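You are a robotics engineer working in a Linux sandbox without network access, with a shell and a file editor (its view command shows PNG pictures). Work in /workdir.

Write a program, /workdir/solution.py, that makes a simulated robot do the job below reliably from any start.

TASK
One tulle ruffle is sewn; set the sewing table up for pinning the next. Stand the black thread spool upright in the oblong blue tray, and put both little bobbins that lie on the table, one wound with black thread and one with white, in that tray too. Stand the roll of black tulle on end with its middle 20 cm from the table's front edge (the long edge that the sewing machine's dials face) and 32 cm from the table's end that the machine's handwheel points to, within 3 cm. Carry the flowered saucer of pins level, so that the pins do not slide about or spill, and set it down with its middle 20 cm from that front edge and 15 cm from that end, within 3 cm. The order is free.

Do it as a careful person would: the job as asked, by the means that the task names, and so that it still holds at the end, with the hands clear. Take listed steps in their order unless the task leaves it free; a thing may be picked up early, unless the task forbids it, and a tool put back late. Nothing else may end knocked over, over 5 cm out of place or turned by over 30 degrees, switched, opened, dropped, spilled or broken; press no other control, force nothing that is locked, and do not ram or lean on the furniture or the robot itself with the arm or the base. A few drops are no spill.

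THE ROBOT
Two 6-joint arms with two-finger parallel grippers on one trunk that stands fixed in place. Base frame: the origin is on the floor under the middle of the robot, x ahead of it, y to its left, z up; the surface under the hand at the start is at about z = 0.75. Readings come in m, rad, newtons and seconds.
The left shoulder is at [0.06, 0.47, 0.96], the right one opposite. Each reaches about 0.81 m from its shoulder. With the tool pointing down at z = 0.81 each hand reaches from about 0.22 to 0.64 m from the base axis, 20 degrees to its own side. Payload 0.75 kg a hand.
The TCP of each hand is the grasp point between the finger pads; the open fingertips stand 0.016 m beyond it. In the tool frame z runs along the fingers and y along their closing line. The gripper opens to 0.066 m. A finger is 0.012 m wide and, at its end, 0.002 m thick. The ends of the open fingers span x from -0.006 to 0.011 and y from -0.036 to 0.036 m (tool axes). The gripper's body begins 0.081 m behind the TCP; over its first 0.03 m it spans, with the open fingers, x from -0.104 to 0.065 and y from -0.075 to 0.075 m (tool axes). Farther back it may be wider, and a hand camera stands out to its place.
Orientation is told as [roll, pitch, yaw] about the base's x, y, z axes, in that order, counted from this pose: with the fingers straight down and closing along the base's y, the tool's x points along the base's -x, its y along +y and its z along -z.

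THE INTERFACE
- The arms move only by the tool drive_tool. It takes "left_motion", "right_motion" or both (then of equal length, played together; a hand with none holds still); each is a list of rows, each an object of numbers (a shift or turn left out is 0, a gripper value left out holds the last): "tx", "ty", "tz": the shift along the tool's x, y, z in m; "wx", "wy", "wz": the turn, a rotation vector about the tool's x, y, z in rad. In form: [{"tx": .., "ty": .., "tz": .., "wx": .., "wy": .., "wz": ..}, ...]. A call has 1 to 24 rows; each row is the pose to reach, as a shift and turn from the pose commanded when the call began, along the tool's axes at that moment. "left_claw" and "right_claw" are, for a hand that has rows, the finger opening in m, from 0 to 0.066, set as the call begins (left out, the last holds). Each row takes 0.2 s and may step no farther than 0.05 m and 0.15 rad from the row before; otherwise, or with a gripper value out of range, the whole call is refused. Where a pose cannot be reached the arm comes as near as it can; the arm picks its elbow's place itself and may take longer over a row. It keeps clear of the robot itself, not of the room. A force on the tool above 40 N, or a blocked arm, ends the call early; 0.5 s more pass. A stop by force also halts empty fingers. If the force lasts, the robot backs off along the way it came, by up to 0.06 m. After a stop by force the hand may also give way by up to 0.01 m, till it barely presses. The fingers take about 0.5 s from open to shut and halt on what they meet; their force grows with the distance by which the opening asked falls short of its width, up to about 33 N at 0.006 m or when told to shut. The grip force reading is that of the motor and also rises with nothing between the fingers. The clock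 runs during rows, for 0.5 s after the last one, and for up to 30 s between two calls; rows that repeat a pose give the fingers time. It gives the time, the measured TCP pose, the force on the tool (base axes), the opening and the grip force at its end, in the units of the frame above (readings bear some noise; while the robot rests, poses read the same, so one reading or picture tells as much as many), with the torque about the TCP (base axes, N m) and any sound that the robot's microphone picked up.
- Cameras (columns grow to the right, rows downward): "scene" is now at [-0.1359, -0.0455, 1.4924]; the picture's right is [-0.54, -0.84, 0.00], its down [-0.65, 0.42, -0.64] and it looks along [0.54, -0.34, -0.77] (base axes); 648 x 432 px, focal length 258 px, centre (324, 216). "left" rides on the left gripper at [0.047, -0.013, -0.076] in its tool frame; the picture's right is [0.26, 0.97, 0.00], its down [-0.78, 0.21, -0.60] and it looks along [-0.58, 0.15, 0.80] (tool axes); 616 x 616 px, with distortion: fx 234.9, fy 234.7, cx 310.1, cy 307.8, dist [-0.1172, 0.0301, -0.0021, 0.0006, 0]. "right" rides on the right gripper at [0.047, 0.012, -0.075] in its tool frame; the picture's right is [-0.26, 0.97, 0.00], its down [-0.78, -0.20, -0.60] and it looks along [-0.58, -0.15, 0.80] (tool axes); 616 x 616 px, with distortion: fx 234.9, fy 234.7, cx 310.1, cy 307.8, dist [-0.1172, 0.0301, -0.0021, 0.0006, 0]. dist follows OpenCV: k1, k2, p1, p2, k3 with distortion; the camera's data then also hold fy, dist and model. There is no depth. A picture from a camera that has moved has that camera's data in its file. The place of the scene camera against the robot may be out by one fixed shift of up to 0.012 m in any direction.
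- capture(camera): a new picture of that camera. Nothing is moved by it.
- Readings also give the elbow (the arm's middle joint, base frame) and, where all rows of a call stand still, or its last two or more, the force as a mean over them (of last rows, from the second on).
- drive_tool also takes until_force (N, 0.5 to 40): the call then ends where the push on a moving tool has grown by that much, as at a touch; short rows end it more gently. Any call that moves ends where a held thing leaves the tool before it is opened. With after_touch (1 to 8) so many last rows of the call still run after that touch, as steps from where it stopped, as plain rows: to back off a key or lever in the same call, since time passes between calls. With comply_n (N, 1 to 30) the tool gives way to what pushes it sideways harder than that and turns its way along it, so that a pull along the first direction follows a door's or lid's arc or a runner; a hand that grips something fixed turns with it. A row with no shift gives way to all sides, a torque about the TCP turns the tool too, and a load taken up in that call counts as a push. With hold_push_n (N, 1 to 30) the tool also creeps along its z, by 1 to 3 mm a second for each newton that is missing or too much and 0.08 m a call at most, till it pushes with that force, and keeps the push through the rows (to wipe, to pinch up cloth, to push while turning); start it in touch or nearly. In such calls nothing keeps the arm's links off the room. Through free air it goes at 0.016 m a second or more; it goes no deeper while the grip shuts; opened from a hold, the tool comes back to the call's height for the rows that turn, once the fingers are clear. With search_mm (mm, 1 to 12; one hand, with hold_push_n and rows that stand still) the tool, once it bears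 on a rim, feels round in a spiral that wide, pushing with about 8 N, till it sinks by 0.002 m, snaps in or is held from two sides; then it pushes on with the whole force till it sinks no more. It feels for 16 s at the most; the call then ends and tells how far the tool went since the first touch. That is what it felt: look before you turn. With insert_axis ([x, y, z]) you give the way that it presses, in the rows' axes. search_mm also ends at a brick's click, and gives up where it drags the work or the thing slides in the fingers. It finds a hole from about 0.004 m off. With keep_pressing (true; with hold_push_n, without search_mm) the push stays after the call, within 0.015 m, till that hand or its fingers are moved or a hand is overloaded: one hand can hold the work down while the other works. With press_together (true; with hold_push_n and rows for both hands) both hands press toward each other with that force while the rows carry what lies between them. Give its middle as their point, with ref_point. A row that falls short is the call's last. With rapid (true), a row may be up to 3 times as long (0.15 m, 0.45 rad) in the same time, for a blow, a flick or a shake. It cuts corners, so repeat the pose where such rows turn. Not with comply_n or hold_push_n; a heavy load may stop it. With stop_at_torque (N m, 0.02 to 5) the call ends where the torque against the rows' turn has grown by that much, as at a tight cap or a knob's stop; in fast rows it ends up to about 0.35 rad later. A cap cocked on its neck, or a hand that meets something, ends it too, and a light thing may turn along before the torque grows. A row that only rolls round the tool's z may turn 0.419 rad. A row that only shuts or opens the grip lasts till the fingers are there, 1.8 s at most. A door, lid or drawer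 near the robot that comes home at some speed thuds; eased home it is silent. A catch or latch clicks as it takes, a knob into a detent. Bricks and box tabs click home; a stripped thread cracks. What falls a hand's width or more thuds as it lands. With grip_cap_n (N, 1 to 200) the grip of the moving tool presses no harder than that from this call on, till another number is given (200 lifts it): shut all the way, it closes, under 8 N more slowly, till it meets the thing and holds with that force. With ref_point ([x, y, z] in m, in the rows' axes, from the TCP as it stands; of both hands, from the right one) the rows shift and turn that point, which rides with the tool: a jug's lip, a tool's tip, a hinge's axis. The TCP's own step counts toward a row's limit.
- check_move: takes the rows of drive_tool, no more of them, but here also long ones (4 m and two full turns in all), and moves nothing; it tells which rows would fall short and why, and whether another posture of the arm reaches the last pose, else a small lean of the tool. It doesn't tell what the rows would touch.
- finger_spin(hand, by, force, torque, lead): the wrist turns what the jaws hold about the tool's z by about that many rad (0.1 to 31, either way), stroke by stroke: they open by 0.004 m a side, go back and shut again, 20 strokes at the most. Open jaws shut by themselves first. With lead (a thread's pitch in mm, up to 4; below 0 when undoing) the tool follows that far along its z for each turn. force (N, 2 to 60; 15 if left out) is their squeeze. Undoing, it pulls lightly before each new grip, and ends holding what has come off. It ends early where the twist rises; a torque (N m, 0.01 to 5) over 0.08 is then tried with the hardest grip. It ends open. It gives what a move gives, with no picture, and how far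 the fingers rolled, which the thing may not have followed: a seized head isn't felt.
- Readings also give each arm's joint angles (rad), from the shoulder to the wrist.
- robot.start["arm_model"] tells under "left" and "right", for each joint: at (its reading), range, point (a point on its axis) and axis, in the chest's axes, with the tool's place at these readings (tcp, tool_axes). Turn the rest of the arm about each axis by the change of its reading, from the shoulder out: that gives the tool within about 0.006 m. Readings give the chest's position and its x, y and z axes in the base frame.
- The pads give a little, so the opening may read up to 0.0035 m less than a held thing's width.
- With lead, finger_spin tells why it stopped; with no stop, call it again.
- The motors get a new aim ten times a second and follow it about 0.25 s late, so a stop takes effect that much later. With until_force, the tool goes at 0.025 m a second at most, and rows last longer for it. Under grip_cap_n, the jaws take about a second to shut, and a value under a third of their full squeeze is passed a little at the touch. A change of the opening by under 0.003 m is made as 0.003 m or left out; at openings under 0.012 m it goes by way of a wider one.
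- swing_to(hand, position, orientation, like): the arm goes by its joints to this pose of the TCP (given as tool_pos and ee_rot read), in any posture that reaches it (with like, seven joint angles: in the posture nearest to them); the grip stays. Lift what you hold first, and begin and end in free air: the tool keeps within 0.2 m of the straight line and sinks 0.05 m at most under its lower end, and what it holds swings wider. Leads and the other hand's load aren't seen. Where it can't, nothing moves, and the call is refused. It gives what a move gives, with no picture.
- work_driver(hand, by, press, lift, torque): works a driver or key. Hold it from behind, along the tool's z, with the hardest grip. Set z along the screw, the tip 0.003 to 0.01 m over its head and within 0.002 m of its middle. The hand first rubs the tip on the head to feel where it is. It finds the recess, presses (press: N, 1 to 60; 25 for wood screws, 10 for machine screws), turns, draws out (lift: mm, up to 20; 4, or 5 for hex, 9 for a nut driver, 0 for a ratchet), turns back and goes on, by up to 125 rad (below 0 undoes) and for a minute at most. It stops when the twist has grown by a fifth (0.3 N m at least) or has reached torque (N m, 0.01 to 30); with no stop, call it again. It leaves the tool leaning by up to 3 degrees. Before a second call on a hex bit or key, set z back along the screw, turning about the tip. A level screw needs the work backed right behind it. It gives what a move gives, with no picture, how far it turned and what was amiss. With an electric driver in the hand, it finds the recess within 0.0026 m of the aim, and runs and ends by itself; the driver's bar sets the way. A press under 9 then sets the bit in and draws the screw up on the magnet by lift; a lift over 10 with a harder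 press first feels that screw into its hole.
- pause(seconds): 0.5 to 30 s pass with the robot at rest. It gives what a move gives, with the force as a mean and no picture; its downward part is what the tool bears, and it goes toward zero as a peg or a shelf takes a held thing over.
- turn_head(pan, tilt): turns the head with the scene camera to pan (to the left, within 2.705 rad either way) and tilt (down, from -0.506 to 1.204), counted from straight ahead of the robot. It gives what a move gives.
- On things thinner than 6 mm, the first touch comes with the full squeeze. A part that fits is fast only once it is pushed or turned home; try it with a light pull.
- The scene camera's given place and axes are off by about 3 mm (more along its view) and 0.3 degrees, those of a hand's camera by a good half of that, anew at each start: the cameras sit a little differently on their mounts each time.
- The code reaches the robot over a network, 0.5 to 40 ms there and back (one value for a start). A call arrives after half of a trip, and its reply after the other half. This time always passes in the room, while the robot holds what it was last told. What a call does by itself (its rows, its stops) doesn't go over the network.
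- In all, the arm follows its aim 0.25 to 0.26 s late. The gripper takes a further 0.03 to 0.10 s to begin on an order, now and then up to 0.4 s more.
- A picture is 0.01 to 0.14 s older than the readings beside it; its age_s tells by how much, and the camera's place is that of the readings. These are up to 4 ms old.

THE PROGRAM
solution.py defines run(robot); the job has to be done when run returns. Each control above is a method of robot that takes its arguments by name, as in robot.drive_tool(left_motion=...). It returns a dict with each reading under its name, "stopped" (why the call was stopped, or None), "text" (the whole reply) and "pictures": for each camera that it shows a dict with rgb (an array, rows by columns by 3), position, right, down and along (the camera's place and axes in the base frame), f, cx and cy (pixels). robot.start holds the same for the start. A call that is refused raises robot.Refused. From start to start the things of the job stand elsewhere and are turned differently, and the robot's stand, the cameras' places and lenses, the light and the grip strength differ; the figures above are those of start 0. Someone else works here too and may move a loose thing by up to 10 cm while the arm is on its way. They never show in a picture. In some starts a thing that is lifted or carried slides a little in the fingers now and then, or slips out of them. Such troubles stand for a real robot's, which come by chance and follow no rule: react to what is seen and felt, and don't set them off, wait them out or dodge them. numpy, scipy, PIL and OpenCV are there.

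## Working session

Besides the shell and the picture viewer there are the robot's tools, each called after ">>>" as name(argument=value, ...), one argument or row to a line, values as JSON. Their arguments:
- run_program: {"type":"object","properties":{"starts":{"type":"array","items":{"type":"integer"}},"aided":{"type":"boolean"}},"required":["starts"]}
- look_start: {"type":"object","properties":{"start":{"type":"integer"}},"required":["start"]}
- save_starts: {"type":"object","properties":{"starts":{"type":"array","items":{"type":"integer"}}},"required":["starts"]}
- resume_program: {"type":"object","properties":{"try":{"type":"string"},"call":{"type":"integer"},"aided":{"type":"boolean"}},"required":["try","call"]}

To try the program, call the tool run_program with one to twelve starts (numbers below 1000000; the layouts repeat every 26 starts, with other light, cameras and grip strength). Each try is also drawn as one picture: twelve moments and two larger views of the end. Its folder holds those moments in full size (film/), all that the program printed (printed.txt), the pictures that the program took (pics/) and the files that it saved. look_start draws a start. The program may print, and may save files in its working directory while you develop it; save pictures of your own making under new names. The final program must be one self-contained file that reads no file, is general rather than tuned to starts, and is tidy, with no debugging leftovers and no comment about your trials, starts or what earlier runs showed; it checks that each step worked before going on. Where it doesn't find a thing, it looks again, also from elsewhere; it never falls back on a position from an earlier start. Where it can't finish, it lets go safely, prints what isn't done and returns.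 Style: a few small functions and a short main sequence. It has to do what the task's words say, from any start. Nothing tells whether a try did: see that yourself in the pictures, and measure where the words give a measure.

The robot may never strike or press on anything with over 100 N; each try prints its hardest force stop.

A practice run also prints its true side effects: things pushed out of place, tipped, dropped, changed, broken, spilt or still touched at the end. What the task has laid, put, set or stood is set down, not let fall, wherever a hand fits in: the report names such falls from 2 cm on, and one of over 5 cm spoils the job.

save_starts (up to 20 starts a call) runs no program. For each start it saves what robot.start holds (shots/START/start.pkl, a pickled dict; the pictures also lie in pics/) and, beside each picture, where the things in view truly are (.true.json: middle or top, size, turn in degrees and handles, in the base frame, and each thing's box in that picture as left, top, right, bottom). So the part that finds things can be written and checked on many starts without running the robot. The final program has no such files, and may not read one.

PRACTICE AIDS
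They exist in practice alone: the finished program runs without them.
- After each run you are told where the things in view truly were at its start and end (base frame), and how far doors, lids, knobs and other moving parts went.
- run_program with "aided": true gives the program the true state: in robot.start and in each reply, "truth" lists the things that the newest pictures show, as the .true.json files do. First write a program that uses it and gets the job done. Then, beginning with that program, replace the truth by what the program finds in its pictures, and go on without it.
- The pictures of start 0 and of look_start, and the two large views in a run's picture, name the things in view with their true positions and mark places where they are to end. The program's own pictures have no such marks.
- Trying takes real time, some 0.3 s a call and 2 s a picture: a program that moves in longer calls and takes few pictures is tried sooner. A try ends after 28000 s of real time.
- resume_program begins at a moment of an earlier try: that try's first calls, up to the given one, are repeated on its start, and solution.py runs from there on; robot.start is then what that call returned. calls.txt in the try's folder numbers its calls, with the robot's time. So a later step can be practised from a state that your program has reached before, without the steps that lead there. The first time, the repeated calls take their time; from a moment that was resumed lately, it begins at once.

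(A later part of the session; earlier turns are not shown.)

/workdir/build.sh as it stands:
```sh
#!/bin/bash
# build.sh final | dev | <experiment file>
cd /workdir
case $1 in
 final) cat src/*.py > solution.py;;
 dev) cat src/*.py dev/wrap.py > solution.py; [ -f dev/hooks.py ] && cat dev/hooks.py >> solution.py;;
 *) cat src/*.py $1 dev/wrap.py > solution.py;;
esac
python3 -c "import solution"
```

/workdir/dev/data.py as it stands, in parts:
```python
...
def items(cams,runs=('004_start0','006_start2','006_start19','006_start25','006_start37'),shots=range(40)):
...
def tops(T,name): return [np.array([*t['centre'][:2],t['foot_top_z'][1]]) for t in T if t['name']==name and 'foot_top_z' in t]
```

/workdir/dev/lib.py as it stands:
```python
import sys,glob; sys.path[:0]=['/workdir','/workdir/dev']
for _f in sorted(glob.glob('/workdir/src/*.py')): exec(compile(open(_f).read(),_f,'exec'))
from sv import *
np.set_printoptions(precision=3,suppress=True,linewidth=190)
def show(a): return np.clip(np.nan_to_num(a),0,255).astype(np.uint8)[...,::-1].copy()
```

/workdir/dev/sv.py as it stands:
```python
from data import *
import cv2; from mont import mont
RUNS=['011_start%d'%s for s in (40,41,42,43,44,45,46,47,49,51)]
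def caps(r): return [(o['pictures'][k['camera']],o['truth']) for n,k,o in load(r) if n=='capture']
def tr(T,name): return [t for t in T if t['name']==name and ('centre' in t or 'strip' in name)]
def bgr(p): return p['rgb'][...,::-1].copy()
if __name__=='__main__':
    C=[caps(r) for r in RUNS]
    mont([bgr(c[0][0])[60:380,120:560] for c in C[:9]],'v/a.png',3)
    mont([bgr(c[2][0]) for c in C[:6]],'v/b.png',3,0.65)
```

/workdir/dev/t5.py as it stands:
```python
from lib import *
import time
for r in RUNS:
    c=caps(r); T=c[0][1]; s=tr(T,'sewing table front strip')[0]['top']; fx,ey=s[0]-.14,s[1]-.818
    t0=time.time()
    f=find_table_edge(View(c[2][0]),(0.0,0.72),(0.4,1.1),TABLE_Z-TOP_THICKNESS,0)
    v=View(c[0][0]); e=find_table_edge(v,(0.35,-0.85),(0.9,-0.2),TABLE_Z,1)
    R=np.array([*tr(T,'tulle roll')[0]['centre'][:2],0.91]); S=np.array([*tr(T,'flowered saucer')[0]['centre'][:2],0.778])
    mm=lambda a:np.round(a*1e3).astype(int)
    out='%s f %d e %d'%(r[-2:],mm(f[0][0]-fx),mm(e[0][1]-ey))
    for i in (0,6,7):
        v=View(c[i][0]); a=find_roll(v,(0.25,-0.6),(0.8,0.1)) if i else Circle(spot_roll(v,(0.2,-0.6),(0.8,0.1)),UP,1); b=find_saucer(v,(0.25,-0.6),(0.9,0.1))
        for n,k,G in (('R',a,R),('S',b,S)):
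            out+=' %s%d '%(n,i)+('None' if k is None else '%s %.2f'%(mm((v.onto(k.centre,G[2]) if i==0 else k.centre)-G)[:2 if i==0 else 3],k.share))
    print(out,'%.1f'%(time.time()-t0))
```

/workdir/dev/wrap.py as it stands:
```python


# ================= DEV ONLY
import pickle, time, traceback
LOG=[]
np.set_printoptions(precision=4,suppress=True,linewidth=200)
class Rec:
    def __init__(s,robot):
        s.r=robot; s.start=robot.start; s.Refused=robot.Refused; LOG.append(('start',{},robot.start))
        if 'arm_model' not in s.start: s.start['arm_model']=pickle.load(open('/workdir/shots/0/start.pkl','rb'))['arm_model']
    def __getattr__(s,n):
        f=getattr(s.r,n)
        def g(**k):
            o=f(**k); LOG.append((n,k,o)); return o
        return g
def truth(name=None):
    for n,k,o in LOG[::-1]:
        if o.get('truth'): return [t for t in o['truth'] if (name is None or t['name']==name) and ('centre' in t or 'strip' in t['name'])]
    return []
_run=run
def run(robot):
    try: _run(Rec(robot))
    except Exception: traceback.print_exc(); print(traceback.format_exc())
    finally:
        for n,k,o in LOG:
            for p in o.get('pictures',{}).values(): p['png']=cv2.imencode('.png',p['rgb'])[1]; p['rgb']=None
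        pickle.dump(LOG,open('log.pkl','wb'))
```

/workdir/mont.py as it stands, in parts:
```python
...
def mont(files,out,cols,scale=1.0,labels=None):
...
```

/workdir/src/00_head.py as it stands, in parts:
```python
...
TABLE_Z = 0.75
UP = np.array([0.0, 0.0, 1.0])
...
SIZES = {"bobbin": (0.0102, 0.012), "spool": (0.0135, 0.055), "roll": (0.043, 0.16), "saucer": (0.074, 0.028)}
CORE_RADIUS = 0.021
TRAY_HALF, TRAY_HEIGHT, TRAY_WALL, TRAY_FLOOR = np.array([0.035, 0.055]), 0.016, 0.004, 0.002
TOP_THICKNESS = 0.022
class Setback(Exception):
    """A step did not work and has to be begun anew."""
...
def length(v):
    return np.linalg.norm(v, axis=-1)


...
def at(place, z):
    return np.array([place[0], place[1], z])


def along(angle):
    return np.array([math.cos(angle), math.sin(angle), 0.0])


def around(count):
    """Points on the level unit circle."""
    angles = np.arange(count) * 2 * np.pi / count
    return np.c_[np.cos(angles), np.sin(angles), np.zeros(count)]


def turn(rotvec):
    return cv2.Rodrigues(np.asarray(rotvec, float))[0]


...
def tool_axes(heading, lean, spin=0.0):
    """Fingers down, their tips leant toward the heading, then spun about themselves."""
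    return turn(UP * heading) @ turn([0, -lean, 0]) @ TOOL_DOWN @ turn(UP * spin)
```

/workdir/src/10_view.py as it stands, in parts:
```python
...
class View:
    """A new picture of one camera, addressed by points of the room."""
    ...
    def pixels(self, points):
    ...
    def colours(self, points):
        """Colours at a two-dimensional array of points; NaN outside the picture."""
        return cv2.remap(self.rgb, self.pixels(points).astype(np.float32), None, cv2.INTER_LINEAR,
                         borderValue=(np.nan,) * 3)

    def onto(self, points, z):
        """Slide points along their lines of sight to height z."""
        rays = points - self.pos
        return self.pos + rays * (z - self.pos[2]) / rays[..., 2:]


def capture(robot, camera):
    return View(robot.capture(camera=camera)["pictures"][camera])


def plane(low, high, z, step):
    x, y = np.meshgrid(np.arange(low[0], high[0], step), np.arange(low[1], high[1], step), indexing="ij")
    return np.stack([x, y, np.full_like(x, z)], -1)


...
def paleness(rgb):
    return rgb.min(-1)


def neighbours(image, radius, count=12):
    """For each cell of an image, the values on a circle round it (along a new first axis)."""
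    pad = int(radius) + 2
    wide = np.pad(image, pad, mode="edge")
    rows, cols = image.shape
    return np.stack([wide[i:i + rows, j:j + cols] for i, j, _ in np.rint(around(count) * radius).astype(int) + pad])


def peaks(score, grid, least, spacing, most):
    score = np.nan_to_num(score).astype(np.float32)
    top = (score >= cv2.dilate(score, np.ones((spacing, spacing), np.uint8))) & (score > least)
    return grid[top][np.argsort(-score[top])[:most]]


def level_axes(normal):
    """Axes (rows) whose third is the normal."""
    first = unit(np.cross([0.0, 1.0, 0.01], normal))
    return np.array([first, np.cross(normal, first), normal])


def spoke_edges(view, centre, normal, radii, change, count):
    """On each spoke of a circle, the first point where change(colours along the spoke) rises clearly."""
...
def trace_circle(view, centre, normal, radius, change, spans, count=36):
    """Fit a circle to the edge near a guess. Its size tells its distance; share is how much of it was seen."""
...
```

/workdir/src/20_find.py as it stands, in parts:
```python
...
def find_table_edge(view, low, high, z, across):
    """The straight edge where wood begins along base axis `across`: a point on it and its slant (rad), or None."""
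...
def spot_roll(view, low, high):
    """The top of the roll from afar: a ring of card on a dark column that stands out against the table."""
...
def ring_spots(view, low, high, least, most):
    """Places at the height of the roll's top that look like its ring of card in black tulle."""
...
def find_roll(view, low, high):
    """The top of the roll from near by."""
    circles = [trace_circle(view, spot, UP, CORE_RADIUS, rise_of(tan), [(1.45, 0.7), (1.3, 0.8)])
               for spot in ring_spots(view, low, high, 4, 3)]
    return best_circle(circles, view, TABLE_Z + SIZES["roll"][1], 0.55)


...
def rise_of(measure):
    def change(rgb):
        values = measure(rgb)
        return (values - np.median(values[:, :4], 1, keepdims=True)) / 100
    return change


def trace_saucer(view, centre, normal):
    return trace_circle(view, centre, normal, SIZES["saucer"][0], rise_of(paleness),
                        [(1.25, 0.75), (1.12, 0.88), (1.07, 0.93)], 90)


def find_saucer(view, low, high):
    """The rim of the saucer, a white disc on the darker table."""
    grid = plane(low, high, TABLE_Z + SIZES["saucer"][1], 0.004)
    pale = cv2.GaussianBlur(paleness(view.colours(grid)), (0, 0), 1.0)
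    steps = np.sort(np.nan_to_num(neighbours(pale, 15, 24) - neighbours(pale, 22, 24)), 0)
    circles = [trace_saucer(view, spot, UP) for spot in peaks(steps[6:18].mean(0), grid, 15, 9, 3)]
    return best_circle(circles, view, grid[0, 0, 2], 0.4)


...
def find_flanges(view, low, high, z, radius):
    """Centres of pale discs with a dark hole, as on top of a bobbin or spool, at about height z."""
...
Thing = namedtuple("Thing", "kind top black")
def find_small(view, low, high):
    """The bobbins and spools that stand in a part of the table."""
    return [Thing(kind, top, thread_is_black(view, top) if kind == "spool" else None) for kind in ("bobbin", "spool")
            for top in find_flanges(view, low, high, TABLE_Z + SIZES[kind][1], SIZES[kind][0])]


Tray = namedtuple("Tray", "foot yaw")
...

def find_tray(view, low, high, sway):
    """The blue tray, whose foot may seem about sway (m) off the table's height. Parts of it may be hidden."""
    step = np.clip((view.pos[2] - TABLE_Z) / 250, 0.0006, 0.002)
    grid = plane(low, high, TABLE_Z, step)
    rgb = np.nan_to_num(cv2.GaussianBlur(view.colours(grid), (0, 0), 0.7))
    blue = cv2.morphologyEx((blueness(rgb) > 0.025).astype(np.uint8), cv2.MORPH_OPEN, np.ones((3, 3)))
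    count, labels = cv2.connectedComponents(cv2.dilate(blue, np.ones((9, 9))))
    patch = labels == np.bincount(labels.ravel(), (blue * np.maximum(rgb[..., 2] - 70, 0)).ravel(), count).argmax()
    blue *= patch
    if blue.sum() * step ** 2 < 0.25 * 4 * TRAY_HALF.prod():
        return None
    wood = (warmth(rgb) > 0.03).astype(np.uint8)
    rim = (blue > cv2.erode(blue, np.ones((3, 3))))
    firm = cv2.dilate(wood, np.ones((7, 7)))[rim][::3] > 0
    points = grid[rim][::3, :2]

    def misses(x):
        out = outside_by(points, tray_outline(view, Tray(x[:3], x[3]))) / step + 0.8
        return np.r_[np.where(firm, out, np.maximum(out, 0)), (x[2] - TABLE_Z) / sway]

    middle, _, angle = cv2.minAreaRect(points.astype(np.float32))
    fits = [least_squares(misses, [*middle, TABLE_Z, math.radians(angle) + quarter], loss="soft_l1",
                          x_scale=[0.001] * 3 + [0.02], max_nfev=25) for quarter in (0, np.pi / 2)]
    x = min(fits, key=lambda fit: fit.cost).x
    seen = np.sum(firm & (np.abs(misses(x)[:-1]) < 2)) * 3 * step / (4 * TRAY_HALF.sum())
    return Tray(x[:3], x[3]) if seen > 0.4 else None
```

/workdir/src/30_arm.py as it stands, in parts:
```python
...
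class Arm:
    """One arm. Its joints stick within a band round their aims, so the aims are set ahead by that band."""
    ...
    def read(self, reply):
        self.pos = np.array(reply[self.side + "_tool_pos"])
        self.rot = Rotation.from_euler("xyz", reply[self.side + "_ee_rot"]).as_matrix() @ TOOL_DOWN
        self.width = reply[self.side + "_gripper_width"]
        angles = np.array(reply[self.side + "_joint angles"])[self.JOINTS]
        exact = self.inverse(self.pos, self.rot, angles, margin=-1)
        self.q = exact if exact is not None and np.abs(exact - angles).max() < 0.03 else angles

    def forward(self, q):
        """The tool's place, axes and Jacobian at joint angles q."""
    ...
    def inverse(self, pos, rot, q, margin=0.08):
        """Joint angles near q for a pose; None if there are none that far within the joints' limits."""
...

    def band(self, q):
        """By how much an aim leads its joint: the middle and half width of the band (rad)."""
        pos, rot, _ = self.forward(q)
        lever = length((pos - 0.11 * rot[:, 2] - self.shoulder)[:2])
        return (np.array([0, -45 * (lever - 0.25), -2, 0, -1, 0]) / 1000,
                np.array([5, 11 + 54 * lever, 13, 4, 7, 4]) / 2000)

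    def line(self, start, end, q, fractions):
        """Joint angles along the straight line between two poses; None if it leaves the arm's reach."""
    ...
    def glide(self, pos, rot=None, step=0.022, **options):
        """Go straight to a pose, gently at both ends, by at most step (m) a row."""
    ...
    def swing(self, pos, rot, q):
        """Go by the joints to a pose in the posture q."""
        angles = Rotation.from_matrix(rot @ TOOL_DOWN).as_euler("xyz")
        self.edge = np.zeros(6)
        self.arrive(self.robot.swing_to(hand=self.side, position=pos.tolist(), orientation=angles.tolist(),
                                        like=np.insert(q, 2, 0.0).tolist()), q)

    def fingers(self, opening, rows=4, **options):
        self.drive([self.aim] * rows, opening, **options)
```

```bash
cd /workdir; python3 - <<'E'
s=open('src/20_find.py').read()
s=s.replace('''    pale = cv2.GaussianBlur(paleness(view.colours(grid)), (0, 0), 1.0)
    steps = np.sort(np.nan_to_num(neighbours(pale, 15, 24) - neighbours(pale, 22, 24)), 0)
    circles = [trace_saucer(view, spot, UP) for spot in peaks(steps[6:18].mean(0), grid, 15, 9, 3)]
''','''    rgb = cv2.GaussianBlur(view.colours(grid), (0, 0), 1.0)
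    steps = np.sort(np.nan_to_num(neighbours(paleness(rgb), 15, 24) - neighbours(paleness(rgb), 22, 24)), 0)
    on_wood = (neighbours(tan(rgb), 22, 24) - neighbours(tan(rgb), 15, 24) > 12).mean(0) > 0.35
    circles = [trace_saucer(view, spot, UP) for spot in peaks(steps[6:18].mean(0) * on_wood, grid, 15, 9, 3)]
''')
open('src/20_find.py','w').write(s)
E
cat > dev/t9.py <<'E'
from lib import *
A=[]
for name,pic,T,o,cn in items(['scene'],shots=[0,3,10,11,13,22,27],runs=[]):
    v=View(pic); R=np.array(tr(T,'tulle roll')[0]['centre']); uv=v.pixels(R)
    b=find_saucer(v,(0.25,-0.6),(0.9,0.1)); print(name,b)
    im=cv2.resize(cv2.getRectSubPix(bgr(pic),(80,90),tuple(map(float,uv-[0,10]))),None,fx=2.4,fy=2.4,interpolation=cv2.INTER_CUBIC); A.append(im)
c=caps(RUNS[4])
for i in (6,7):
    v=View(c[i][0]); R=np.array([*tr(c[0][1],'tulle roll')[0]['centre'][:2],0.91])
    im=show(v.colours(plane(R-0.05,R+0.05,0.91,0.0005)))
    for s in ring_spots(v,R-0.1,R+0.1,4,3):
        cv2.circle(im,tuple(((s-R+0.05)/0.0005)[[1,0]].astype(int)),2,(0,0,255))
        for p in spoke_edges(v,s,UP,np.array([1.45,.7])*0.021,rise_of(tan),36): cv2.circle(im,tuple(((p-R+0.05)/0.0005)[[1,0]].astype(int)),1,(0,255,0))
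    A.append(im)
mont(A,'v/a.png',5)
E
rm v/a.png; python3 dev/t9.py
```

```text
s0s Circle(centre=array([ 0.764, -0.382,  0.779]), normal=array([-0.024,  0.021,  0.999]), share=np.float64(0.7666666666666667))
s3s Circle(centre=array([ 0.951, -0.235,  0.752]), normal=array([-0.057, -0.106,  0.993]), share=np.float64(0.7222222222222222))
s10s Circle(centre=array([ 0.703, -0.304,  0.798]), normal=array([-0.044,  0.003,  0.999]), share=np.float64(0.6777777777777778))
s11s Circle(centre=array([ 0.901, -0.345,  0.619]), normal=array([-0.159,  0.087,  0.983]), share=np.float64(0.6555555555555556))
s13s Circle(centre=array([ 0.702, -0.267,  0.792]), normal=array([-0.036,  0.005,  0.999]), share=np.float64(0.7))
s22s Circle(centre=array([ 1.035, -0.048,  0.662]), normal=array([-0.277,  0.245,  0.929]), share=np.float64(0.6222222222222222))
s27s Circle(centre=array([ 0.732, -0.306,  0.799]), normal=array([-0.031, -0.041,  0.999]), share=np.float64(0.6333333333333333))
```

View /workdir/v/a.png

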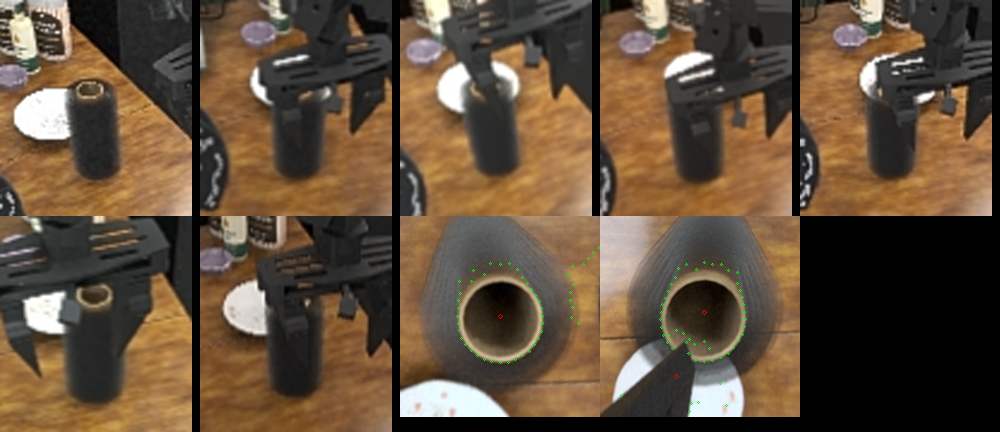

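```bash
cd /workdir; python3 - <<'E'
s=open('src/20_find.py').read()
s=s.replace('''    circles = [trace_circle(view, spot, UP, CORE_RADIUS, rise_of(tan), [(1.45, 0.7), (1.3, 0.8)])
''','''    circles = [trace_circle(view, spot, UP, CORE_RADIUS, rise_of(lambda rgb: rgb[..., 0] ** 2 / 150), [(1.45, 0.7), (1.3, 0.8)])
''')
s=s.replace('''def find_tray(view, low, high, sway):
    """The blue tray, whose foot may seem about sway (m) off the table's height. Parts of it may be hidden."""''','''def find_tray(view, low, high, sway):
    """The blue tray, whose foot may seem about sway (m) off the table's height. Parts of it may be hidden."""''')
open('src/20_find.py','w').write(s)
s=open('src/30_arm.py').read()
s=s.replace('''    def band(self, q):''','''    def attitude(self):
        """The heading and lean that the tool has now."""
        bearing = self.bearing(self.pos)
        heading = bearing + math.remainder(math.atan2(-self.rot[0, 1], self.rot[1, 1]) - bearing, math.tau)
        return heading, math.atan2(self.rot[:, 2] @ along(heading), -self.rot[2, 2])

    def stretch(self, pos, rot):
        """How far the wrist would be from the shoulder, as a share of the arm's length."""
        upper, fore, hand = length(np.diff([*self.points[[1, 2, 4]], self.home[0]], axis=0))
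        return length(pos - hand * rot[..., 2] - self.shoulder) / (upper + fore)

    def posture(self, pos, rot):
        """Joint angles for a pose, with the elbow up and the wrist not flipped; None if it is out of reach."""
        bearing = self.bearing(pos)
        seed = np.array([0.0, 0.4, 1.2, 0.0, 1.4, 0.0])
        seed[0] = self.bearing(self.forward(seed)[0]) - bearing
        start = self.forward(seed)[:2]
        path = self.line(start, (pos, rot), seed, (0.25, 0.5, 0.75))
        return path and self.inverse(pos, rot, path[-1])

    def band(self, q):''')
open('src/30_arm.py','w').write(s)
E
cat > src/40_plan.py <<'E'

# ---------------------------------------------------------------- keeping clear

Block = namedtuple("Block", "centre half yaw radius top")  # an upright box with rounded corners
BASE_PLATE = Block((-0.1, 0.0), (0.28, 0.6), 0.0, 0.0, 0.833)


def block_of(kind, place):
    return Block(place[:2], (0.0, 0.0), 0.0, SIZES[kind][0], TABLE_Z + SIZES[kind][1])


def tray_walls(tray):
    axes, inner = turn(UP * tray.yaw)[:2, :2], TRAY_HALF - TRAY_WALL / 2
    return [Block(tray.foot[:2] + axes @ (inner * side), inner * np.abs(side[::-1]), tray.yaw, TRAY_WALL / 2, TABLE_Z + TRAY_HEIGHT)
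            for side in np.array([(1, 0), (-1, 0), (0, 1), (0, -1)])]


def gaps(points, blocks):
    """How far each point is from the nearest block; below 0 within one."""
    least = np.full(points.shape[:-1], 1.0)
    for block in blocks:
        local = np.abs((points[..., :2] - block.centre) @ turn(UP * block.yaw)[:2, :2]) - block.half
        beside = length(np.maximum(local, 0)) + np.minimum(local.max(-1), 0) - block.radius
        above = points[..., 2] - block.top
        least = np.minimum(least, np.where((beside > 0) & (above > 0), np.hypot(beside, above), np.maximum(beside, above)))
    return least


def hand_points(opening):
    """Points on the fingers, their rail, the motor and the camera, in the tool's axes."""
    sections = ((0.016, 0.002, 0.006), (0.008, 0.006, 0.008), (0.0, 0.009, 0.009), (-0.01, 0.012, 0.012), (-0.02, 0.015, 0.014),
                (-0.03, 0.018, 0.017), (-0.04, 0.021, 0.02), (-0.055, 0.024, 0.024), (-0.07, 0.027, 0.028))
    points = [(x * half, side * (opening / 2 + y * thick), z) for z, thick, half in sections
              for x in (-1, 0, 1) for y in (0, 1) for side in (-1, 1)]
    for xs, y, zs in (((-0.03, 0.03), 0.075, (-0.081, -0.12)), ((-0.104, -0.04), 0.025, (-0.085, -0.15)), ((0.045, 0.065), 0.025, (-0.076, -0.1))):
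        points += [(a, b, z) for a in np.linspace(*xs, 4) for b in np.linspace(-y, y, round(y * 100) + 1) for z in zs]
    return np.array(points)


Load = namedtuple("Load", "kind top up")  # a held thing: the middle of its top and its axis, in the tool's axes


def load_points(load):
    radius, height = SIZES[load.kind]
    ring = load.top + around(16) @ level_axes(load.up) * radius
    return np.r_[ring, ring - load.up * height]


def clearance(pos, rot, shape, blocks):
    """The least gap of a shape that rides on the tool, less what the unsure tilt of the hand may take of it."""
    return (gaps(pos[..., None, :] + shape @ np.swapaxes(rot, -1, -2), blocks) - 0.05 * length(shape)).min(-1)


Stance = namedtuple("Stance", "cost pos heading lean")


def best_stance(arm, tops, costs, load, lean, shape, blocks, heading_cost):
    """The pose with the most room that brings the load's top to one of these places; None if there is none."""
    options = []
    for heading in arm.bearing(tops.mean(0)) + np.radians(np.arange(-108, 109, 12)):
        rot = tool_axes(heading, lean)
        pos = tops - rot @ load.top
        gap, stretch = clearance(pos, rot, shape, blocks), arm.stretch(pos + 0.08 * UP, rot)
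        cost = (costs + 8 * np.maximum(1 - gap / 0.012, 0) ** 2 + (lean / 0.3) ** 2 + heading_cost(heading)
                + 20 * np.maximum(stretch - 0.95, 0) + 0.1 * (heading - arm.bearing(tops[0])) ** 2)
        options += [Stance(cost[i], pos[i], heading, lean) for i in np.flatnonzero((gap > -0.002) & (stretch < 0.982))]
    for stance in sorted(options, key=lambda option: option.cost)[:12]:
        if all(arm.posture(stance.pos + UP * rise, tool_axes(stance.heading, lean)) is not None for rise in (0, 0.08)):
            return stance
    return None


def travel(arm, pos, heading, lean, shape, blocks, lowest, step=0.035):
    """Take the tool to a pose by the lowest way that is clear, but not below the height `lowest`."""
    turns = np.linspace(arm.attitude(), (heading, lean), 17)
    rots = np.array([tool_axes(*attitude) for attitude in turns])
    aside = np.cross(UP, pos - arm.pos) / max(length((pos - arm.pos)[:2]), 0.1)
    ways = []
    for rise in (0, 0.02, 0.045, 0.08, 0.13, 0.19):
        for detour in (0, 0.05, -0.05, 0.1, -0.1):
            way = np.linspace(*(at(p, max(p[2], lowest + rise)) for p in (arm.pos, pos)), 17)
            way += np.outer(1 - np.abs(np.linspace(-1, 1, 17)), aside * detour)
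            gap = clearance(way, rots, shape, blocks).min()
            if arm.stretch(way, rots).max() < 0.99:
                ways.append((20 * max(0.015 - gap, 0) + rise + 0.3 * abs(detour), way, detour))
    if not ways:
        raise Setback(f"no way there for the {arm.side} arm")
    _, way, detour = min(ways, key=lambda option: option[0])
    if way[0, 2] > arm.pos[2] + 0.004:
        arm.glide(way[0], step=step)
    if detour or abs(turns[-1, 0] - turns[0, 0]) > 2:
        arm.glide(way[8], rots[8], step)
    arm.glide(way[-1], rots[-1], step)
    if way[-1, 2] > pos[2] + 0.001:
        arm.glide(pos, rots[-1], step / 2)

E
cat > src/50_table.py <<'E'

# ---------------------------------------------------------------- the table and what is on it

SMALL_AREA = np.array([0.17, -0.5]), np.array([0.62, 0.48])
LARGE_AREA = np.array([0.15, -0.68]), np.array([0.98, 0.12])
# Places from which a hand looks for small things: side, x, y, heading (degrees).
LOOKOUTS = (("left", 0.31, 0.22, 0), ("right", 0.31, -0.2, 10), ("right", 0.33, -0.02, 40), ("left", 0.4, 0.08, -20),
            ("right", 0.44, -0.18, 40), ("left", 0.42, 0.3, 30), ("left", 0.3, 0.02, -30), ("right", 0.3, -0.1, 90),
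            ("left", 0.28, 0.3, -70), ("right", 0.36, -0.36, 0))


class Table:
    """The robot at the table, and where it last saw each thing."""

    def __init__(self, robot):
        self.robot = robot
        self.arms = {side: Arm(robot, side) for side in ("right", "left")}
        self.loads = dict.fromkeys(self.arms)
        self.tray = self.roll = self.saucer = None
        self.loose, self.contents = [], []
        self.goals, self.shift = {}, np.zeros(3)
        self.head = None

    def blocks(self, but=None):
        """What is in the way, apart from the thing whose top is at `but`."""
        things = [(thing.kind, thing.top) for thing in self.loose] + [("roll", self.roll), ("saucer", self.saucer)]
        blocks = [BASE_PLATE] + [block_of(kind, top) for kind, top in things if top is not None and top is not but]
        if self.tray:
            blocks += tray_walls(self.tray) + [block_of(thing.kind, self.from_tray(thing.top)) for thing in self.contents]
        return blocks

    def from_tray(self, local):
        return self.tray.foot + local @ turn(UP * self.tray.yaw).T

    def move(self, arm, pos, heading, lean, but=None):
        """Travel with one arm, the other being parked. A load is kept low."""
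        other = self.arms["left" if arm.side == "right" else "right"]
        self.park(other)
        self.travel(arm, pos, heading, lean, but)

    def travel(self, arm, pos, heading, lean, but=None):
        load, shape = self.loads[arm.side], hand_points(arm.width)
        if load:
            lowest = TABLE_Z + 0.015 + SIZES[load.kind][1] - load.top @ load.up
            travel(arm, pos, heading, lean, np.r_[shape, load_points(load)], self.blocks(but), lowest, 0.018)
        else:
            travel(arm, pos, heading, lean, shape, self.blocks(), TABLE_Z + 0.11)

    def park(self, arm, swing=False):
        pos = np.array([0.25, 0.56 * arm.sign, 1.02])
        heading = arm.bearing(pos)
        if swing:
            arm.swing(pos, tool_axes(heading, 0), arm.posture(pos, tool_axes(heading, 0)))
        elif length(arm.pos - pos) > 0.04:
            self.travel(arm, pos, heading, 0)

    def scene(self, pan=-0.35, tilt=0.85):
        if self.head != (pan, tilt):
            self.robot.turn_head(pan=pan, tilt=tilt)
            self.head = pan, tilt
        return capture(self.robot, "scene")

    def look(self, arm):
        """Bring the tray and the small things up to date from a hand's picture. Returns the picture and what it shows."""
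        view = capture(self.robot, arm.side)
        reach = 0.06 + view.pos[2] - TABLE_Z
        low, high = np.maximum(arm.pos[:2] - reach, SMALL_AREA[0]), np.minimum(arm.pos[:2] + reach, SMALL_AREA[1])
        tray = find_tray(view, low, high, 0.004)
        if tray:
            yaw = self.tray.yaw + math.remainder(tray.yaw - self.tray.yaw, np.pi) if self.tray else tray.yaw
            self.tray = Tray(tray.foot, yaw)
        load = self.loads[arm.side]
        loose, inside = [], []
        for thing in find_small(view, low, high):
            local = (thing.top - self.tray.foot) @ turn(UP * self.tray.yaw) if self.tray else np.ones(3)
            if load and length(thing.top - arm.pos - arm.rot @ load.top) < 0.015:
                continue
            if (np.abs(local[:2]) > TRAY_HALF).any():
                loose.append(thing)
            elif tray:
                inside.append(thing._replace(top=local))
        self.loose, self.contents = merged(self.loose, loose, 0.06), merged(self.contents, inside, 0.025)
        return Sight(view, tray, self.loose[:len(loose)], self.contents[:len(inside)])


Sight = namedtuple("Sight", "view tray loose inside")


def merged(old, new, within):
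    """The newly seen things, then those of the old that they don't stand for."""
    old, fresh = list(old), list(new)
    pairs = sorted((length((a.top - b.top)[:2]), i, j) for i, a in enumerate(new) for j, b in enumerate(old)
                   if a.kind == b.kind and {a.black, b.black} != {True, False})
    taken_new, taken_old = set(), set()
    for distance, i, j in pairs:
        if distance < within and i not in taken_new and j not in taken_old:
            taken_new.add(i)
            taken_old.add(j)
            if new[i].black is None:
                fresh[i] = new[i]._replace(black=old[j].black)
    return fresh + [thing for j, thing in enumerate(old) if j not in taken_old]


def find_goals(table):
    """The places for roll and saucer, from the table's front edge and its end, as the head's camera sees them."""
    left, front, end = table.arms["left"], None, None
    for pan, tilt in ((-0.35, 0.85), (-0.6, 0.75), (-0.15, 0.7)):
        end = end or find_table_edge(table.scene(pan, tilt), (0.35, -0.85), (0.9, -0.2), TABLE_Z, 1)
    for y, pan, tilt in ((0.22, 0.9, 0.75), (0.1, 1.1, 0.65), (0.35, 0.7, 0.85)):
        if not front:
            table.move(left, np.array([0.31, y, 0.95]), 0, 0.25)
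            front = find_table_edge(table.scene(pan, tilt), (0.0, 0.72), (0.4, 1.1), TABLE_Z - TOP_THICKNESS, 0)
    if not (front and end):
        raise Setback("the table's edges were not found")
    back, leftward = along(end[1]), along(end[1] + np.pi / 2)
    corner = back * (front[0] @ back) + leftward * (end[0] @ leftward)
    table.goals = {"roll": corner + 0.2 * back + 0.32 * leftward, "saucer": corner + 0.2 * back + 0.15 * leftward}


def survey(table):
    """Find tray, roll and saucer with the head's camera."""
    for arm in table.arms.values():
        table.park(arm)
    for pan, tilt in ((-0.35, 0.85), (-0.1, 0.95), (-0.6, 0.75)):
        view = table.scene(pan, tilt)
        table.tray = table.tray or find_tray(view, *SMALL_AREA, 0.0005)
        saucer = find_saucer(view, *LARGE_AREA)
        table.saucer = saucer and view.onto(saucer.centre, TABLE_Z + SIZES["saucer"][1])
        table.roll = spot_roll(view, *LARGE_AREA)
        if table.roll is not None and table.saucer is not None:
            break

E
cat > src/60_handle.py <<'E'

# ---------------------------------------------------------------- picking up and setting down

# How a thing is taken from above: the fingers' opening, the point of the tool that goes to the thing's axis,
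# how far under the thing's top that is, and what the fingers read once they hold it.
Grasp = namedtuple("Grasp", "opening point depth widths")
GRASPS = {"bobbin": Grasp(0.038, (0, 0, 0.011), 0.004, (0.015, 0.024)),
          "spool": Grasp(0.046, (0, 0, 0.004), 0.019, (0.021, 0.031)),
          "roll": Grasp(0.045, (0, 0.0285, 0), 0.010, (0.018, 0.034))}
LEANS = np.radians([0, 8, -8, 16, -16, 24, -24, 32])


def planned_load(kind, lean):
    up = UP @ tool_axes(0, lean)
    return Load(kind, GRASPS[kind].point + up * (GRASPS[kind].depth - 0.004 * abs(math.sin(lean))), up)


def pick_stance(table, arm, kind, top, lean, spent):
    """Where to stand for a pick. Headings that were tried in vain are shunned."""
    def heading_cost(heading):
        return 0.5 * min(heading + 0.2, 0) ** 2 + 2 * sum(abs(heading - other) < 0.6 for other in spent)

    return best_stance(arm, at(top, TABLE_Z + SIZES[kind][1])[None], 0, planned_load(kind, lean), lean,
                       hand_points(GRASPS[kind].opening), table.blocks(but=top), heading_cost)


def put_stance(table, arm, load, feet, costs, lean, heading, but=None):
    """Where to stand to set a load down on one of these places, turning it as little as may be."""
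    shape = np.r_[hand_points(GRASPS[load.kind].widths[1] + 0.003), load_points(load)]
    return best_stance(arm, feet + UP * SIZES[load.kind][1], costs, load, lean, shape, table.blocks(but),
                       lambda other: 0.2 * (other - heading) ** 2)


def plan_transfer(table, kind, top, places, spent):
    """The arm and stance for a pick after which that arm can also set the thing down; None if there are none."""
    plans = []
    for arm in table.arms.values():
        for lean in LEANS:
            pick = pick_stance(table, arm, kind, top, lean, spent)
            put = pick and put_stance(table, arm, planned_load(kind, lean), *places, lean, pick.heading, but=top)
            if put:
                plans.append((pick.cost + put.cost, arm, pick))
    return min(plans, key=lambda plan: plan[0])[1:] if plans else None


def check_grip(table, arm):
    kind = table.loads[arm.side].kind
    low, high = GRASPS[kind].widths
    if not low < arm.width < high:
        table.loads[arm.side] = None
        raise Setback(f"the {kind} is not in the fingers")


def pick_up(table, arm, kind, top, stance, locate):
    """Come down on a thing step by step, looking anew at each step, and take it. locate(top) tells where its top is."""
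    grasp, load, rot = GRASPS[kind], planned_load(kind, stance.lean), tool_axes(stance.heading, stance.lean)
    clear = 0.028 - grasp.point[2] + grasp.depth
    table.move(arm, stance.pos + UP * (clear + 0.045), stance.heading, stance.lean)
    arm.fingers(grasp.opening, 2)
    for rise, slack in ((clear + 0.045, 0.012), (clear, 0.004), (0, 0.0025)):
        for attempt in range(3):
            if rise < clear + 0.01 or attempt:
                arm.glide(top - rot @ load.top + UP * rise, rot, 0.012)
            seen = locate(top)
            if seen is None and rise == 0 and kind == "roll":
                break
            if seen is None or length((seen - top)[:2]) > (0.035 if rise > clear else 0.012):
                raise Setback(f"the {kind} is not where it was")
            top = seen
            miss = top - rot @ load.top + UP * rise - arm.pos
            if length(miss[:2] if rise else miss) < slack:
                break
    arm.fingers(0.0, 6)
    measured = (top - arm.pos) @ arm.rot
    table.loads[arm.side] = load._replace(top=np.array([measured[0], load.top[1], measured[2]]))
    check_grip(table, arm)


def lower(arm, pos, rot):
    """Go down to a pose and on, till the table holds the load up."""
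    arm.glide(pos + UP * 0.004, rot, 0.006)
    for depth in np.arange(0, 0.016, 0.003):
        arm.glide(pos - UP * depth, rot, 0.003)
        if arm.pos[2] - (pos[2] - depth) > 0.0025:
            return


def let_go(table, arm):
    """Open a little and rise clear of what was held."""
    table.loads[arm.side] = None
    arm.fingers(arm.width + 0.011, 4)
    arm.glide(arm.pos + UP * 0.06, step=0.01)


def free_places(table, kind, centre, spread):
    """Places on the table round a centre, with a cost for their distance from it."""
    feet = plane(centre[:2] - spread, centre[:2] + spread + 0.001, TABLE_Z, spread / 3).reshape(-1, 3)
    feet = feet[gaps(feet, table.blocks() + tray_block(table)) > SIZES[kind][0] + 0.01]
    return feet, 10 * length((feet - centre)[:, :2])


def tray_block(table):
    return [Block(table.tray.foot[:2], TRAY_HALF, table.tray.yaw, 0.0, TABLE_Z + TRAY_HEIGHT)] if table.tray else []


def set_on_table(table, arm, places):
    """Stand the load on one of these places. Returns where its top is."""
    load = table.loads[arm.side]
    heading, lean = arm.attitude()
    stance = len(places[0]) and put_stance(table, arm, load, *places, lean, heading)
    if not stance:
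        raise Setback(f"there is no room for the {load.kind}")
    table.move(arm, stance.pos + UP * 0.015, stance.heading, lean)
    check_grip(table, arm)
    lower(arm, stance.pos, tool_axes(stance.heading, lean))
    top = arm.pos + arm.rot @ load.top
    let_go(table, arm)
    return top

E
cat > src/70_tray.py <<'E'

# ---------------------------------------------------------------- bobbins and spool

RELAY = np.array([0.32, 0.0, TABLE_Z])


def tray_places(table, kind):
    """Places on the tray's floor, with a cost. Bobbins go to its ends, which leaves the middle to the spool."""
    local = plane((-0.012, -0.036), (0.0121, 0.0361), TRAY_FLOOR, 0.004).reshape(-1, 3)
    costs = 2 * (1 - np.abs(local[:, 1]) / 0.036) if kind == "bobbin" else np.zeros(len(local))
    return table.from_tray(local) * [1, 1, 0] + UP * (TABLE_Z + TRAY_FLOOR), costs


def look_into_tray(table, arm, swivel=0.0):
    """Look at the tray from a little beyond it, where the fingers don't hide it."""
    heading = max(arm.bearing(table.tray.foot), -0.3) + swivel
    pos = at(table.tray.foot, TABLE_Z + 0.13) + 0.015 * along(heading)
    lean = next((lean for lean in LEANS[LEANS >= 0] if arm.stretch(pos, tool_axes(heading, lean)) < 0.975), None)
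    if lean is None:
        raise Setback(f"the {arm.side} hand can't look into the tray from there")
    table.move(arm, pos, heading, lean)
    if not table.loads[arm.side] and arm.width < 0.06:
        arm.fingers(0.066, 2)
    return table.look(arm)


def measure_load(table, arm, view):
    """See where a bobbin or spool sits in the fingers."""
    load = table.loads[arm.side]
    top = arm.pos + arm.rot @ load.top
    for seen in find_flanges(view, top - 0.02, top + 0.02, top[2], SIZES[load.kind][0])[:1]:
        table.loads[arm.side] = load._replace(top=(seen - arm.pos) @ arm.rot)


def put_in_tray(table, arm):
    """Carry the load over the tray, look at both, and set it down on the floor."""
    heading, lean = arm.attitude()
    kind, sight = table.loads[arm.side].kind, None
    for _ in range(6):
        stance = put_stance(table, arm, table.loads[arm.side], *tray_places(table, kind), lean, heading)
        if not stance:
            raise Setback(f"the {arm.side} hand finds no room in the tray")
        pos = stance.pos + UP * (table.tray.foot[2] - TABLE_Z)
        if sight and sight.tray and length((pos - arm.pos)[:2]) < 0.009 and abs(stance.heading - heading) < 0.25:
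            break
        heading = stance.heading
        table.move(arm, stance.pos + UP * (0.075 if sight and not sight.tray else 0.033), heading, lean)
        check_grip(table, arm)
        sight = table.look(arm)
        measure_load(table, arm, sight.view)
    else:
        raise Setback("the tray was not seen well enough")
    rot = tool_axes(stance.heading, lean)
    arm.glide(pos + UP * 0.022, rot, 0.01)
    arm.glide(pos - UP * 0.001, rot, 0.006)
    check_grip(table, arm)
    top = arm.pos + arm.rot @ table.loads[arm.side].top
    table.contents.append(Thing(kind, (top - table.tray.foot) @ turn(UP * table.tray.yaw), kind == "spool" or None))
    let_go(table, arm)


def wanted(thing, kind):
    return thing.kind == kind and thing.black is not False


def search(table, kind):
    """A bobbin, or a spool that may be the black one, outside the tray; None if no lookout shows one."""
    for side, x, y, heading in (*LOOKOUTS, (None,) * 4):
        found = [thing for thing in table.loose if wanted(thing, kind)]
        if found or not side:
            return max(found, key=lambda thing: bool(thing.black), default=None)
        visit(table, side, x, y, heading)
    return None


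def visit(table, side, x, y, heading):
    arm = table.arms[side]
    table.move(arm, np.array([x, y, 0.95]), math.radians(heading), 0.25)
    if arm.width < 0.06:
        arm.fingers(0.066, 2)
    table.look(arm)


def fetch(table, thing, spent):
    """Take a bobbin or the spool to the tray, or first to where the other hand reaches it."""
    direct = plan_transfer(table, thing.kind, thing.top, tray_places(table, thing.kind), spent)
    plan = direct or plan_transfer(table, thing.kind, thing.top, free_places(table, thing.kind, RELAY, 0.09), spent)
    if not plan:
        table.loose = [other for other in table.loose if other is not thing]
        raise Setback(f"no hand gets at the {thing.kind}")
    arm, stance = plan

    def locate(top):
        sight = table.look(arm)
        near = min((t for t in sight.loose if wanted(t, thing.kind)), key=lambda t: length(t.top - top), default=None)
        if near is None or length((near.top - top)[:2]) > 0.035:
            table.loose = [t for t in table.loose if t.top is not top]
        return near and near.top

    spent.append(stance.heading)
    pick_up(table, arm, thing.kind, thing.top, stance, locate)
    spent.clear()
    table.loose = [other for other in table.loose if length((other.top - arm.pos)[:2]) > 0.015]
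    arm.glide(arm.pos + UP * 0.025, step=0.008)
    check_grip(table, arm)
    if direct:
        put_in_tray(table, arm)
    else:
        table.loose.append(thing._replace(top=set_on_table(table, arm, free_places(table, thing.kind, RELAY, 0.09))))


def missing_from_tray(table):
    """The kinds of thing that the tray still lacks, as seen from up to three sides."""
    arm = min(table.arms.values(), key=lambda arm: length(arm.shoulder - table.tray.foot) + 0.2 * length(arm.pos - table.tray.foot))
    expected, seen = table.contents, []
    for swivel in (0, 0.8, -0.8):
        sight = look_into_tray(table, arm, swivel)
        seen = merged(seen, sight.inside, 0.025)
        if sight.tray and len(seen) >= len(expected):
            break
    table.contents = seen
    count = {kind: sum(wanted(thing, kind) for thing in seen) for kind in ("bobbin", "spool")}
    return ["bobbin"] * (2 - count["bobbin"]) + ["spool"] * (1 - count["spool"])


def fill_tray(table):
    if not table.loose and not table.contents:
        for lookout in LOOKOUTS[:2]:
            visit(table, *lookout)
    spent = []
    for _ in range(12):
        try:
            missing = missing_from_tray(table)
            thing = next(filter(None, (search(table, kind) for kind in dict.fromkeys(missing))), None)
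            if not thing:
                return not missing
            fetch(table, thing, spent)
        except Setback as setback:
            recover(table, setback)
    return False

E
cat > src/90_main.py <<'E'

# ---------------------------------------------------------------- the job

def recover(table, setback):
    """Set down whatever is held and take the hands up."""
    print("Setback:", setback)
    for arm in table.arms.values():
        load = table.loads[arm.side]
        if load:
            set_on_table(table, arm, free_places(table, load.kind, arm.pos, 0.06))
        elif arm.pos[2] < TABLE_Z + 0.1:
            arm.fingers(max(arm.width, 0.03), 3)
            arm.glide(at(arm.pos, TABLE_Z + 0.11), step=0.012)


def run(robot):
    table = Table(robot)
    for arm in table.arms.values():
        table.park(arm, swing=True)
    survey(table)
    find_goals(table)
    print(fill_tray(table))
    for arm in table.arms.values():
        table.park(arm)
E
cat > dev/hooks.py <<'E'
def _mm(a): return np.round(np.array(a)*1e3).astype(int)
def _wrap(name,fmt):
    f=globals()[name]
    def g(*a,**k):
        n=len(LOG); r=f(*a,**k)
        try:
            s=fmt(r,*a,**k)
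            if s: print('#%d-%d %s %s'%(n,len(LOG)-1,name,s))
        except Exception as e: print('hook',name,repr(e))
        return r
    globals()[name]=g
def _true(kind,p):
    n={'bobbin':'wound bobbin','spool':'thread spool','roll':'tulle roll','saucer':'flowered saucer','tray':'bobbin tray'}[kind]
    T=[np.array([*t['centre'][:2],t['foot_top_z'][kind!='tray']]) for t in truth(n) if 'foot_top_z' in t]
    return min(T,key=lambda t:length(t-p)) if T else None
def _d(kind,p):
    t=_true(kind,p); return '' if t is None else 'e%s'%_mm(p-t)
_look=Table.look
def _look2(table,arm):
    s=_look(table,arm)
    print('#%d look %s tcp%s tray %s | %s | in %s'%(len(LOG)-1,arm.side[0],_mm(arm.pos),s.tray and '%s%s'%(_mm(s.tray.foot),_d('tray',s.tray.foot)),' '.join('%s%s%s%s'%(t.kind[0],{True:'K',False:'Y',None:''}[t.black],_mm(t.top),_d(t.kind,t.top)) for t in s.loose),' '.join('%s%s'%(t.kind[0],_mm(t.top)) for t in s.inside)))
    return s
Table.look=_look2
_wrap('plan_transfer',lambda r,table,kind,*a:r and '%s %s h%.0f l%.0f c%.1f'%(kind,r[0].side,np.degrees(r[1].heading),np.degrees(r[1].lean),r[1].cost))
_wrap('pick_up',lambda r,table,arm,*a:'w%.4f top%s tcp%s'%(arm.width,_mm(table.loads[arm.side].top),_mm(arm.pos)))
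_wrap('measure_load',lambda r,table,arm,*a:'w%.4f top%s'%(arm.width,_mm(table.loads[arm.side].top)))
_wrap('let_go',lambda r,table,arm,*a:'ok')
_wrap('find_goals',lambda r,table:str({k:_mm(v) for k,v in table.goals.items()}))
E
./build.sh dev
cat > dev/t10.py <<'E'
from lib import *
import time
class R: start=pickle.load(open('shots/25/start.pkl','rb'))
t=Table(R); a=t.arms['right']; print(a.stretch(a.pos,a.rot), np.degrees(a.attitude()), a.posture(a.pos,a.rot), a.q, length(np.diff([*a.points[[1, 2, 4]], a.home[0]], axis=0)))
t.tray=Tray(np.array([0.34,0.04,0.75]),np.radians(-22)); t.loose=[Thing('bobbin',np.array([0.203,-0.005,0.762]),None),Thing('bobbin',np.array([0.23,-0.15,0.762]),None),Thing('spool',np.array([0.226,0.082,0.805]),True)]
for th in t.loose:
    t0=time.time(); arm,s=plan_transfer(t,th.kind,th.top,tray_places(t,th.kind),[]); print(arm.side,s,time.time()-t0)
    p=put_stance(t,arm,planned_load(th.kind,s.lean),*tray_places(t,th.kind),s.lean,s.heading); print('   ',p,(p.pos-t.tray.foot)@turn(UP*t.tray.yaw))
E
python3 dev/t10.py; python3 dev/t5.py | cut -c55-
```

```text
0.6923205512522765 [ 0.116 -0.573] [ 0.408 -0.092  1.808  0.002  1.437  0.404] [ 0.408 -0.092  1.808  0.002  1.437  0.404] [0.306 0.3   0.2  ]
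left Stance(cost=np.float64(1.024380997810734), pos=array([ 0.206, -0.005,  0.77 ]), heading=np.float64(-0.02179513522276677), lean=np.float64(-0.2792526803190927)) 9.474433660507202
    Stance(cost=np.float64(2.050367126636468), pos=array([0.333, 0.026, 0.772]), heading=np.float64(-0.36539190741392313), lean=np.float64(-0.2792526803190927)) [-0.001 -0.016  0.022]
right Stance(cost=np.float64(0.2560952494526835), pos=array([ 0.231, -0.149,  0.769]), heading=np.float64(0.45401433897256216), lean=np.float64(-0.13962634015954636)) 6.44455623626709
    Stance(cost=np.float64(1.6980474459464794), pos=array([0.328, 0.028, 0.771]), heading=np.float64(-0.39745317423965587), lean=np.float64(-0.13962634015954636)) [-0.006 -0.016  0.021]
left Stance(cost=np.float64(0.10966227112321508), pos=array([0.226, 0.082, 0.79 ]), heading=np.float64(-0.11942245253141714), lean=np.float64(0.0)) 14.500325918197632
    Stance(cost=np.float64(0.06077102800929198), pos=array([0.333, 0.021, 0.792]), heading=np.float64(-0.36539190741392313), lean=np.float64(0.0)) [-0.    -0.02   0.042]
  0] 0.97 S6 [-2 -1  4] 0.86 R7 [-2 -3  1] 0.92 S7 [-1  0  3] 0.63 1.7
1  -2] 0.97 S6 [ -9 -22   2] 0.82 R7 [-3 -7 -1] 0.89 S7 [ -7 -17   3] 0.67 1.8
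  1] 0.97 S6 [-8 -6  2] 1.00 R7 [-4 -2  1] 0.92 S7 [-7 -6  1] 1.00 1.4
] 0.94 S6 [-9 13 -3] 0.86 R7 [-1 -1 -3] 1.00 S7 [169 212 -34] 0.74 1.9
 -1] 1.00 S6 [2 1 7] 0.84 R7 [-1  2  0] 0.89 S7 [1 3 7] 0.66 2.1
] 0.97 S6 [  0 -17   7] 0.93 R7 [-5 -1  3] 0.92 S7 [ 6 -6  2] 0.76 1.6
  1] 1.00 S6 [-7 -4  4] 0.87 R7 [-5  1  1] 0.97 S7 [-8 -4  3] 0.72 1.6
97 S6 [-4 11  6] 0.97 R7 [-1  1 -1] 0.94 S7 [-3  7  3] 0.96 2.1
4 -1] 0.97 S6 [-13  -2  -2] 0.99 R7 [-5  0 -3] 0.92 S7 [-13  -8  -5] 0.91 1.7
 1.00 S6 [-6  0 -2] 0.89 R7 [-2  1 -2] 0.92 S7 [-7 -3 -4] 0.66 1.9
```

```bash
cd /workdir; python3 - <<'E'
s=open('src/40_plan.py').read()
a=s.index('def gaps'); b=s.index('def hand_points')
s=s[:a]+'''def gaps(points, blocks, most=0.06):
    """How far each point is from the nearest block, up to `most`; below 0 within one."""
    least = np.full(points.shape[:-1], most)
    x, y, z = np.moveaxis(points, -1, 0)
    for block in blocks:
        cos, sin, _ = along(block.yaw)
        span = np.abs([[cos, sin], [sin, cos]]) @ block.half + block.radius + most
        near = (z < block.top + most) & (np.abs(x - block.centre[0]) < span[0]) & (np.abs(y - block.centre[1]) < span[1])
        dx, dy, above = x[near] - block.centre[0], y[near] - block.centre[1], z[near] - block.top
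        u, v = np.abs(dx * cos + dy * sin) - block.half[0], np.abs(dy * cos - dx * sin) - block.half[1]
        beside = signed_distance(u, v) - block.radius
        least[near] = np.minimum(least[near], signed_distance(beside, above))
    return least


def signed_distance(u, v):
    """Distance from the quadrant in which both are below 0."""
    return np.hypot(np.maximum(u, 0), np.maximum(v, 0)) + np.minimum(np.maximum(u, v), 0)


'''+s[b:]
s=s.replace("@ np.swapaxes(rot, -1, -2), blocks) - 0.05","@ np.swapaxes(rot, -1, -2), blocks, 0.025) - 0.05")
s=s.replace('''        gap, stretch = clearance(pos, rot, shape, blocks), arm.stretch(pos + 0.08 * UP, rot)
''','''        stretch = arm.stretch(pos + 0.08 * UP, rot)
        if stretch.min() > 0.982:
            continue
        gap = clearance(pos, rot, shape, blocks)
''')
open('src/40_plan.py','w').write(s)
s=open('src/60_handle.py').read()
s=s.replace('''    for arm in table.arms.values():
        for lean in LEANS:
            pick = pick_stance(table, arm, kind, top, lean, spent)
            put = pick and put_stance(table, arm, planned_load(kind, lean), *places, lean, pick.heading, but=top)
            if put:
                plans.append((pick.cost + put.cost, arm, pick))
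''','''    for lean in LEANS:
        for arm in table.arms.values():
            bar = min((plan[0] for plan in plans), default=np.inf) - (lean / 0.3) ** 2 - 0.5
            pick = pick_stance(table, arm, kind, top, lean, spent)
            put = pick and pick.cost < bar and put_stance(table, arm, planned_load(kind, lean), *places, lean, pick.heading, but=top)
            if put:
                plans.append((pick.cost + put.cost, arm, pick))
''')
open('src/60_handle.py','w').write(s)
s=open('src/70_tray.py').read()
s=s.replace('''    """Places on the tray's floor, with a cost. Bobbins go to its ends, which leaves the middle to the spool."""
    local = plane((-0.012, -0.036), (0.0121, 0.0361), TRAY_FLOOR, 0.004).reshape(-1, 3)
    costs = 2 * (1 - np.abs(local[:, 1]) / 0.036) if kind == "bobbin" else np.zeros(len(local))
''','''    """Places on the tray's floor, with a cost. Bobbins keep away from the place that is meant for the spool."""
    local = plane((-0.012, -0.032), (0.0121, 0.0321), TRAY_FLOOR, 0.004).reshape(-1, 3)
    off = length(local[:, :2] - (-0.006, 0))
    costs = 10 * np.maximum(1 - off / 0.035, 0) if kind == "bobbin" else 5 * off
''')
open('src/70_tray.py','w').write(s)
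E
python3 dev/t10.py; ./build.sh dev
```

```text
0.6923205512522765 [ 0.116 -0.573] [ 0.408 -0.092  1.808  0.002  1.437  0.404] [ 0.408 -0.092  1.808  0.002  1.437  0.404] [0.306 0.3   0.2  ]
left Stance(cost=np.float64(1.024380997810734), pos=array([ 0.206, -0.005,  0.77 ]), heading=np.float64(-0.02179513522276677), lean=np.float64(-0.2792526803190927)) 1.430873155593872
    Stance(cost=np.float64(3.841749811953176), pos=array([0.351, 0.067, 0.772]), heading=np.float64(-1.83146847908916), lean=np.float64(-0.2792526803190927)) [0.    0.029 0.022]
right Stance(cost=np.float64(0.2560952494526835), pos=array([ 0.231, -0.149,  0.769]), heading=np.float64(0.45401433897256216), lean=np.float64(-0.13962634015954636)) 0.8915464878082275
    Stance(cost=np.float64(2.503207012934886), pos=array([0.328, 0.012, 0.771]), heading=np.float64(1.2780629076749006), lean=np.float64(-0.13962634015954636)) [-0.    -0.03   0.021]
left Stance(cost=np.float64(0.10966227112321508), pos=array([0.226, 0.082, 0.79 ]), heading=np.float64(-0.11942245253141714), lean=np.float64(0.0)) 0.9031035900115967
    Stance(cost=np.float64(0.08216575811410365), pos=array([0.336, 0.041, 0.792]), heading=np.float64(-0.5748314176532425), lean=np.float64(0.0)) [-0.004 -0.     0.042]
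```

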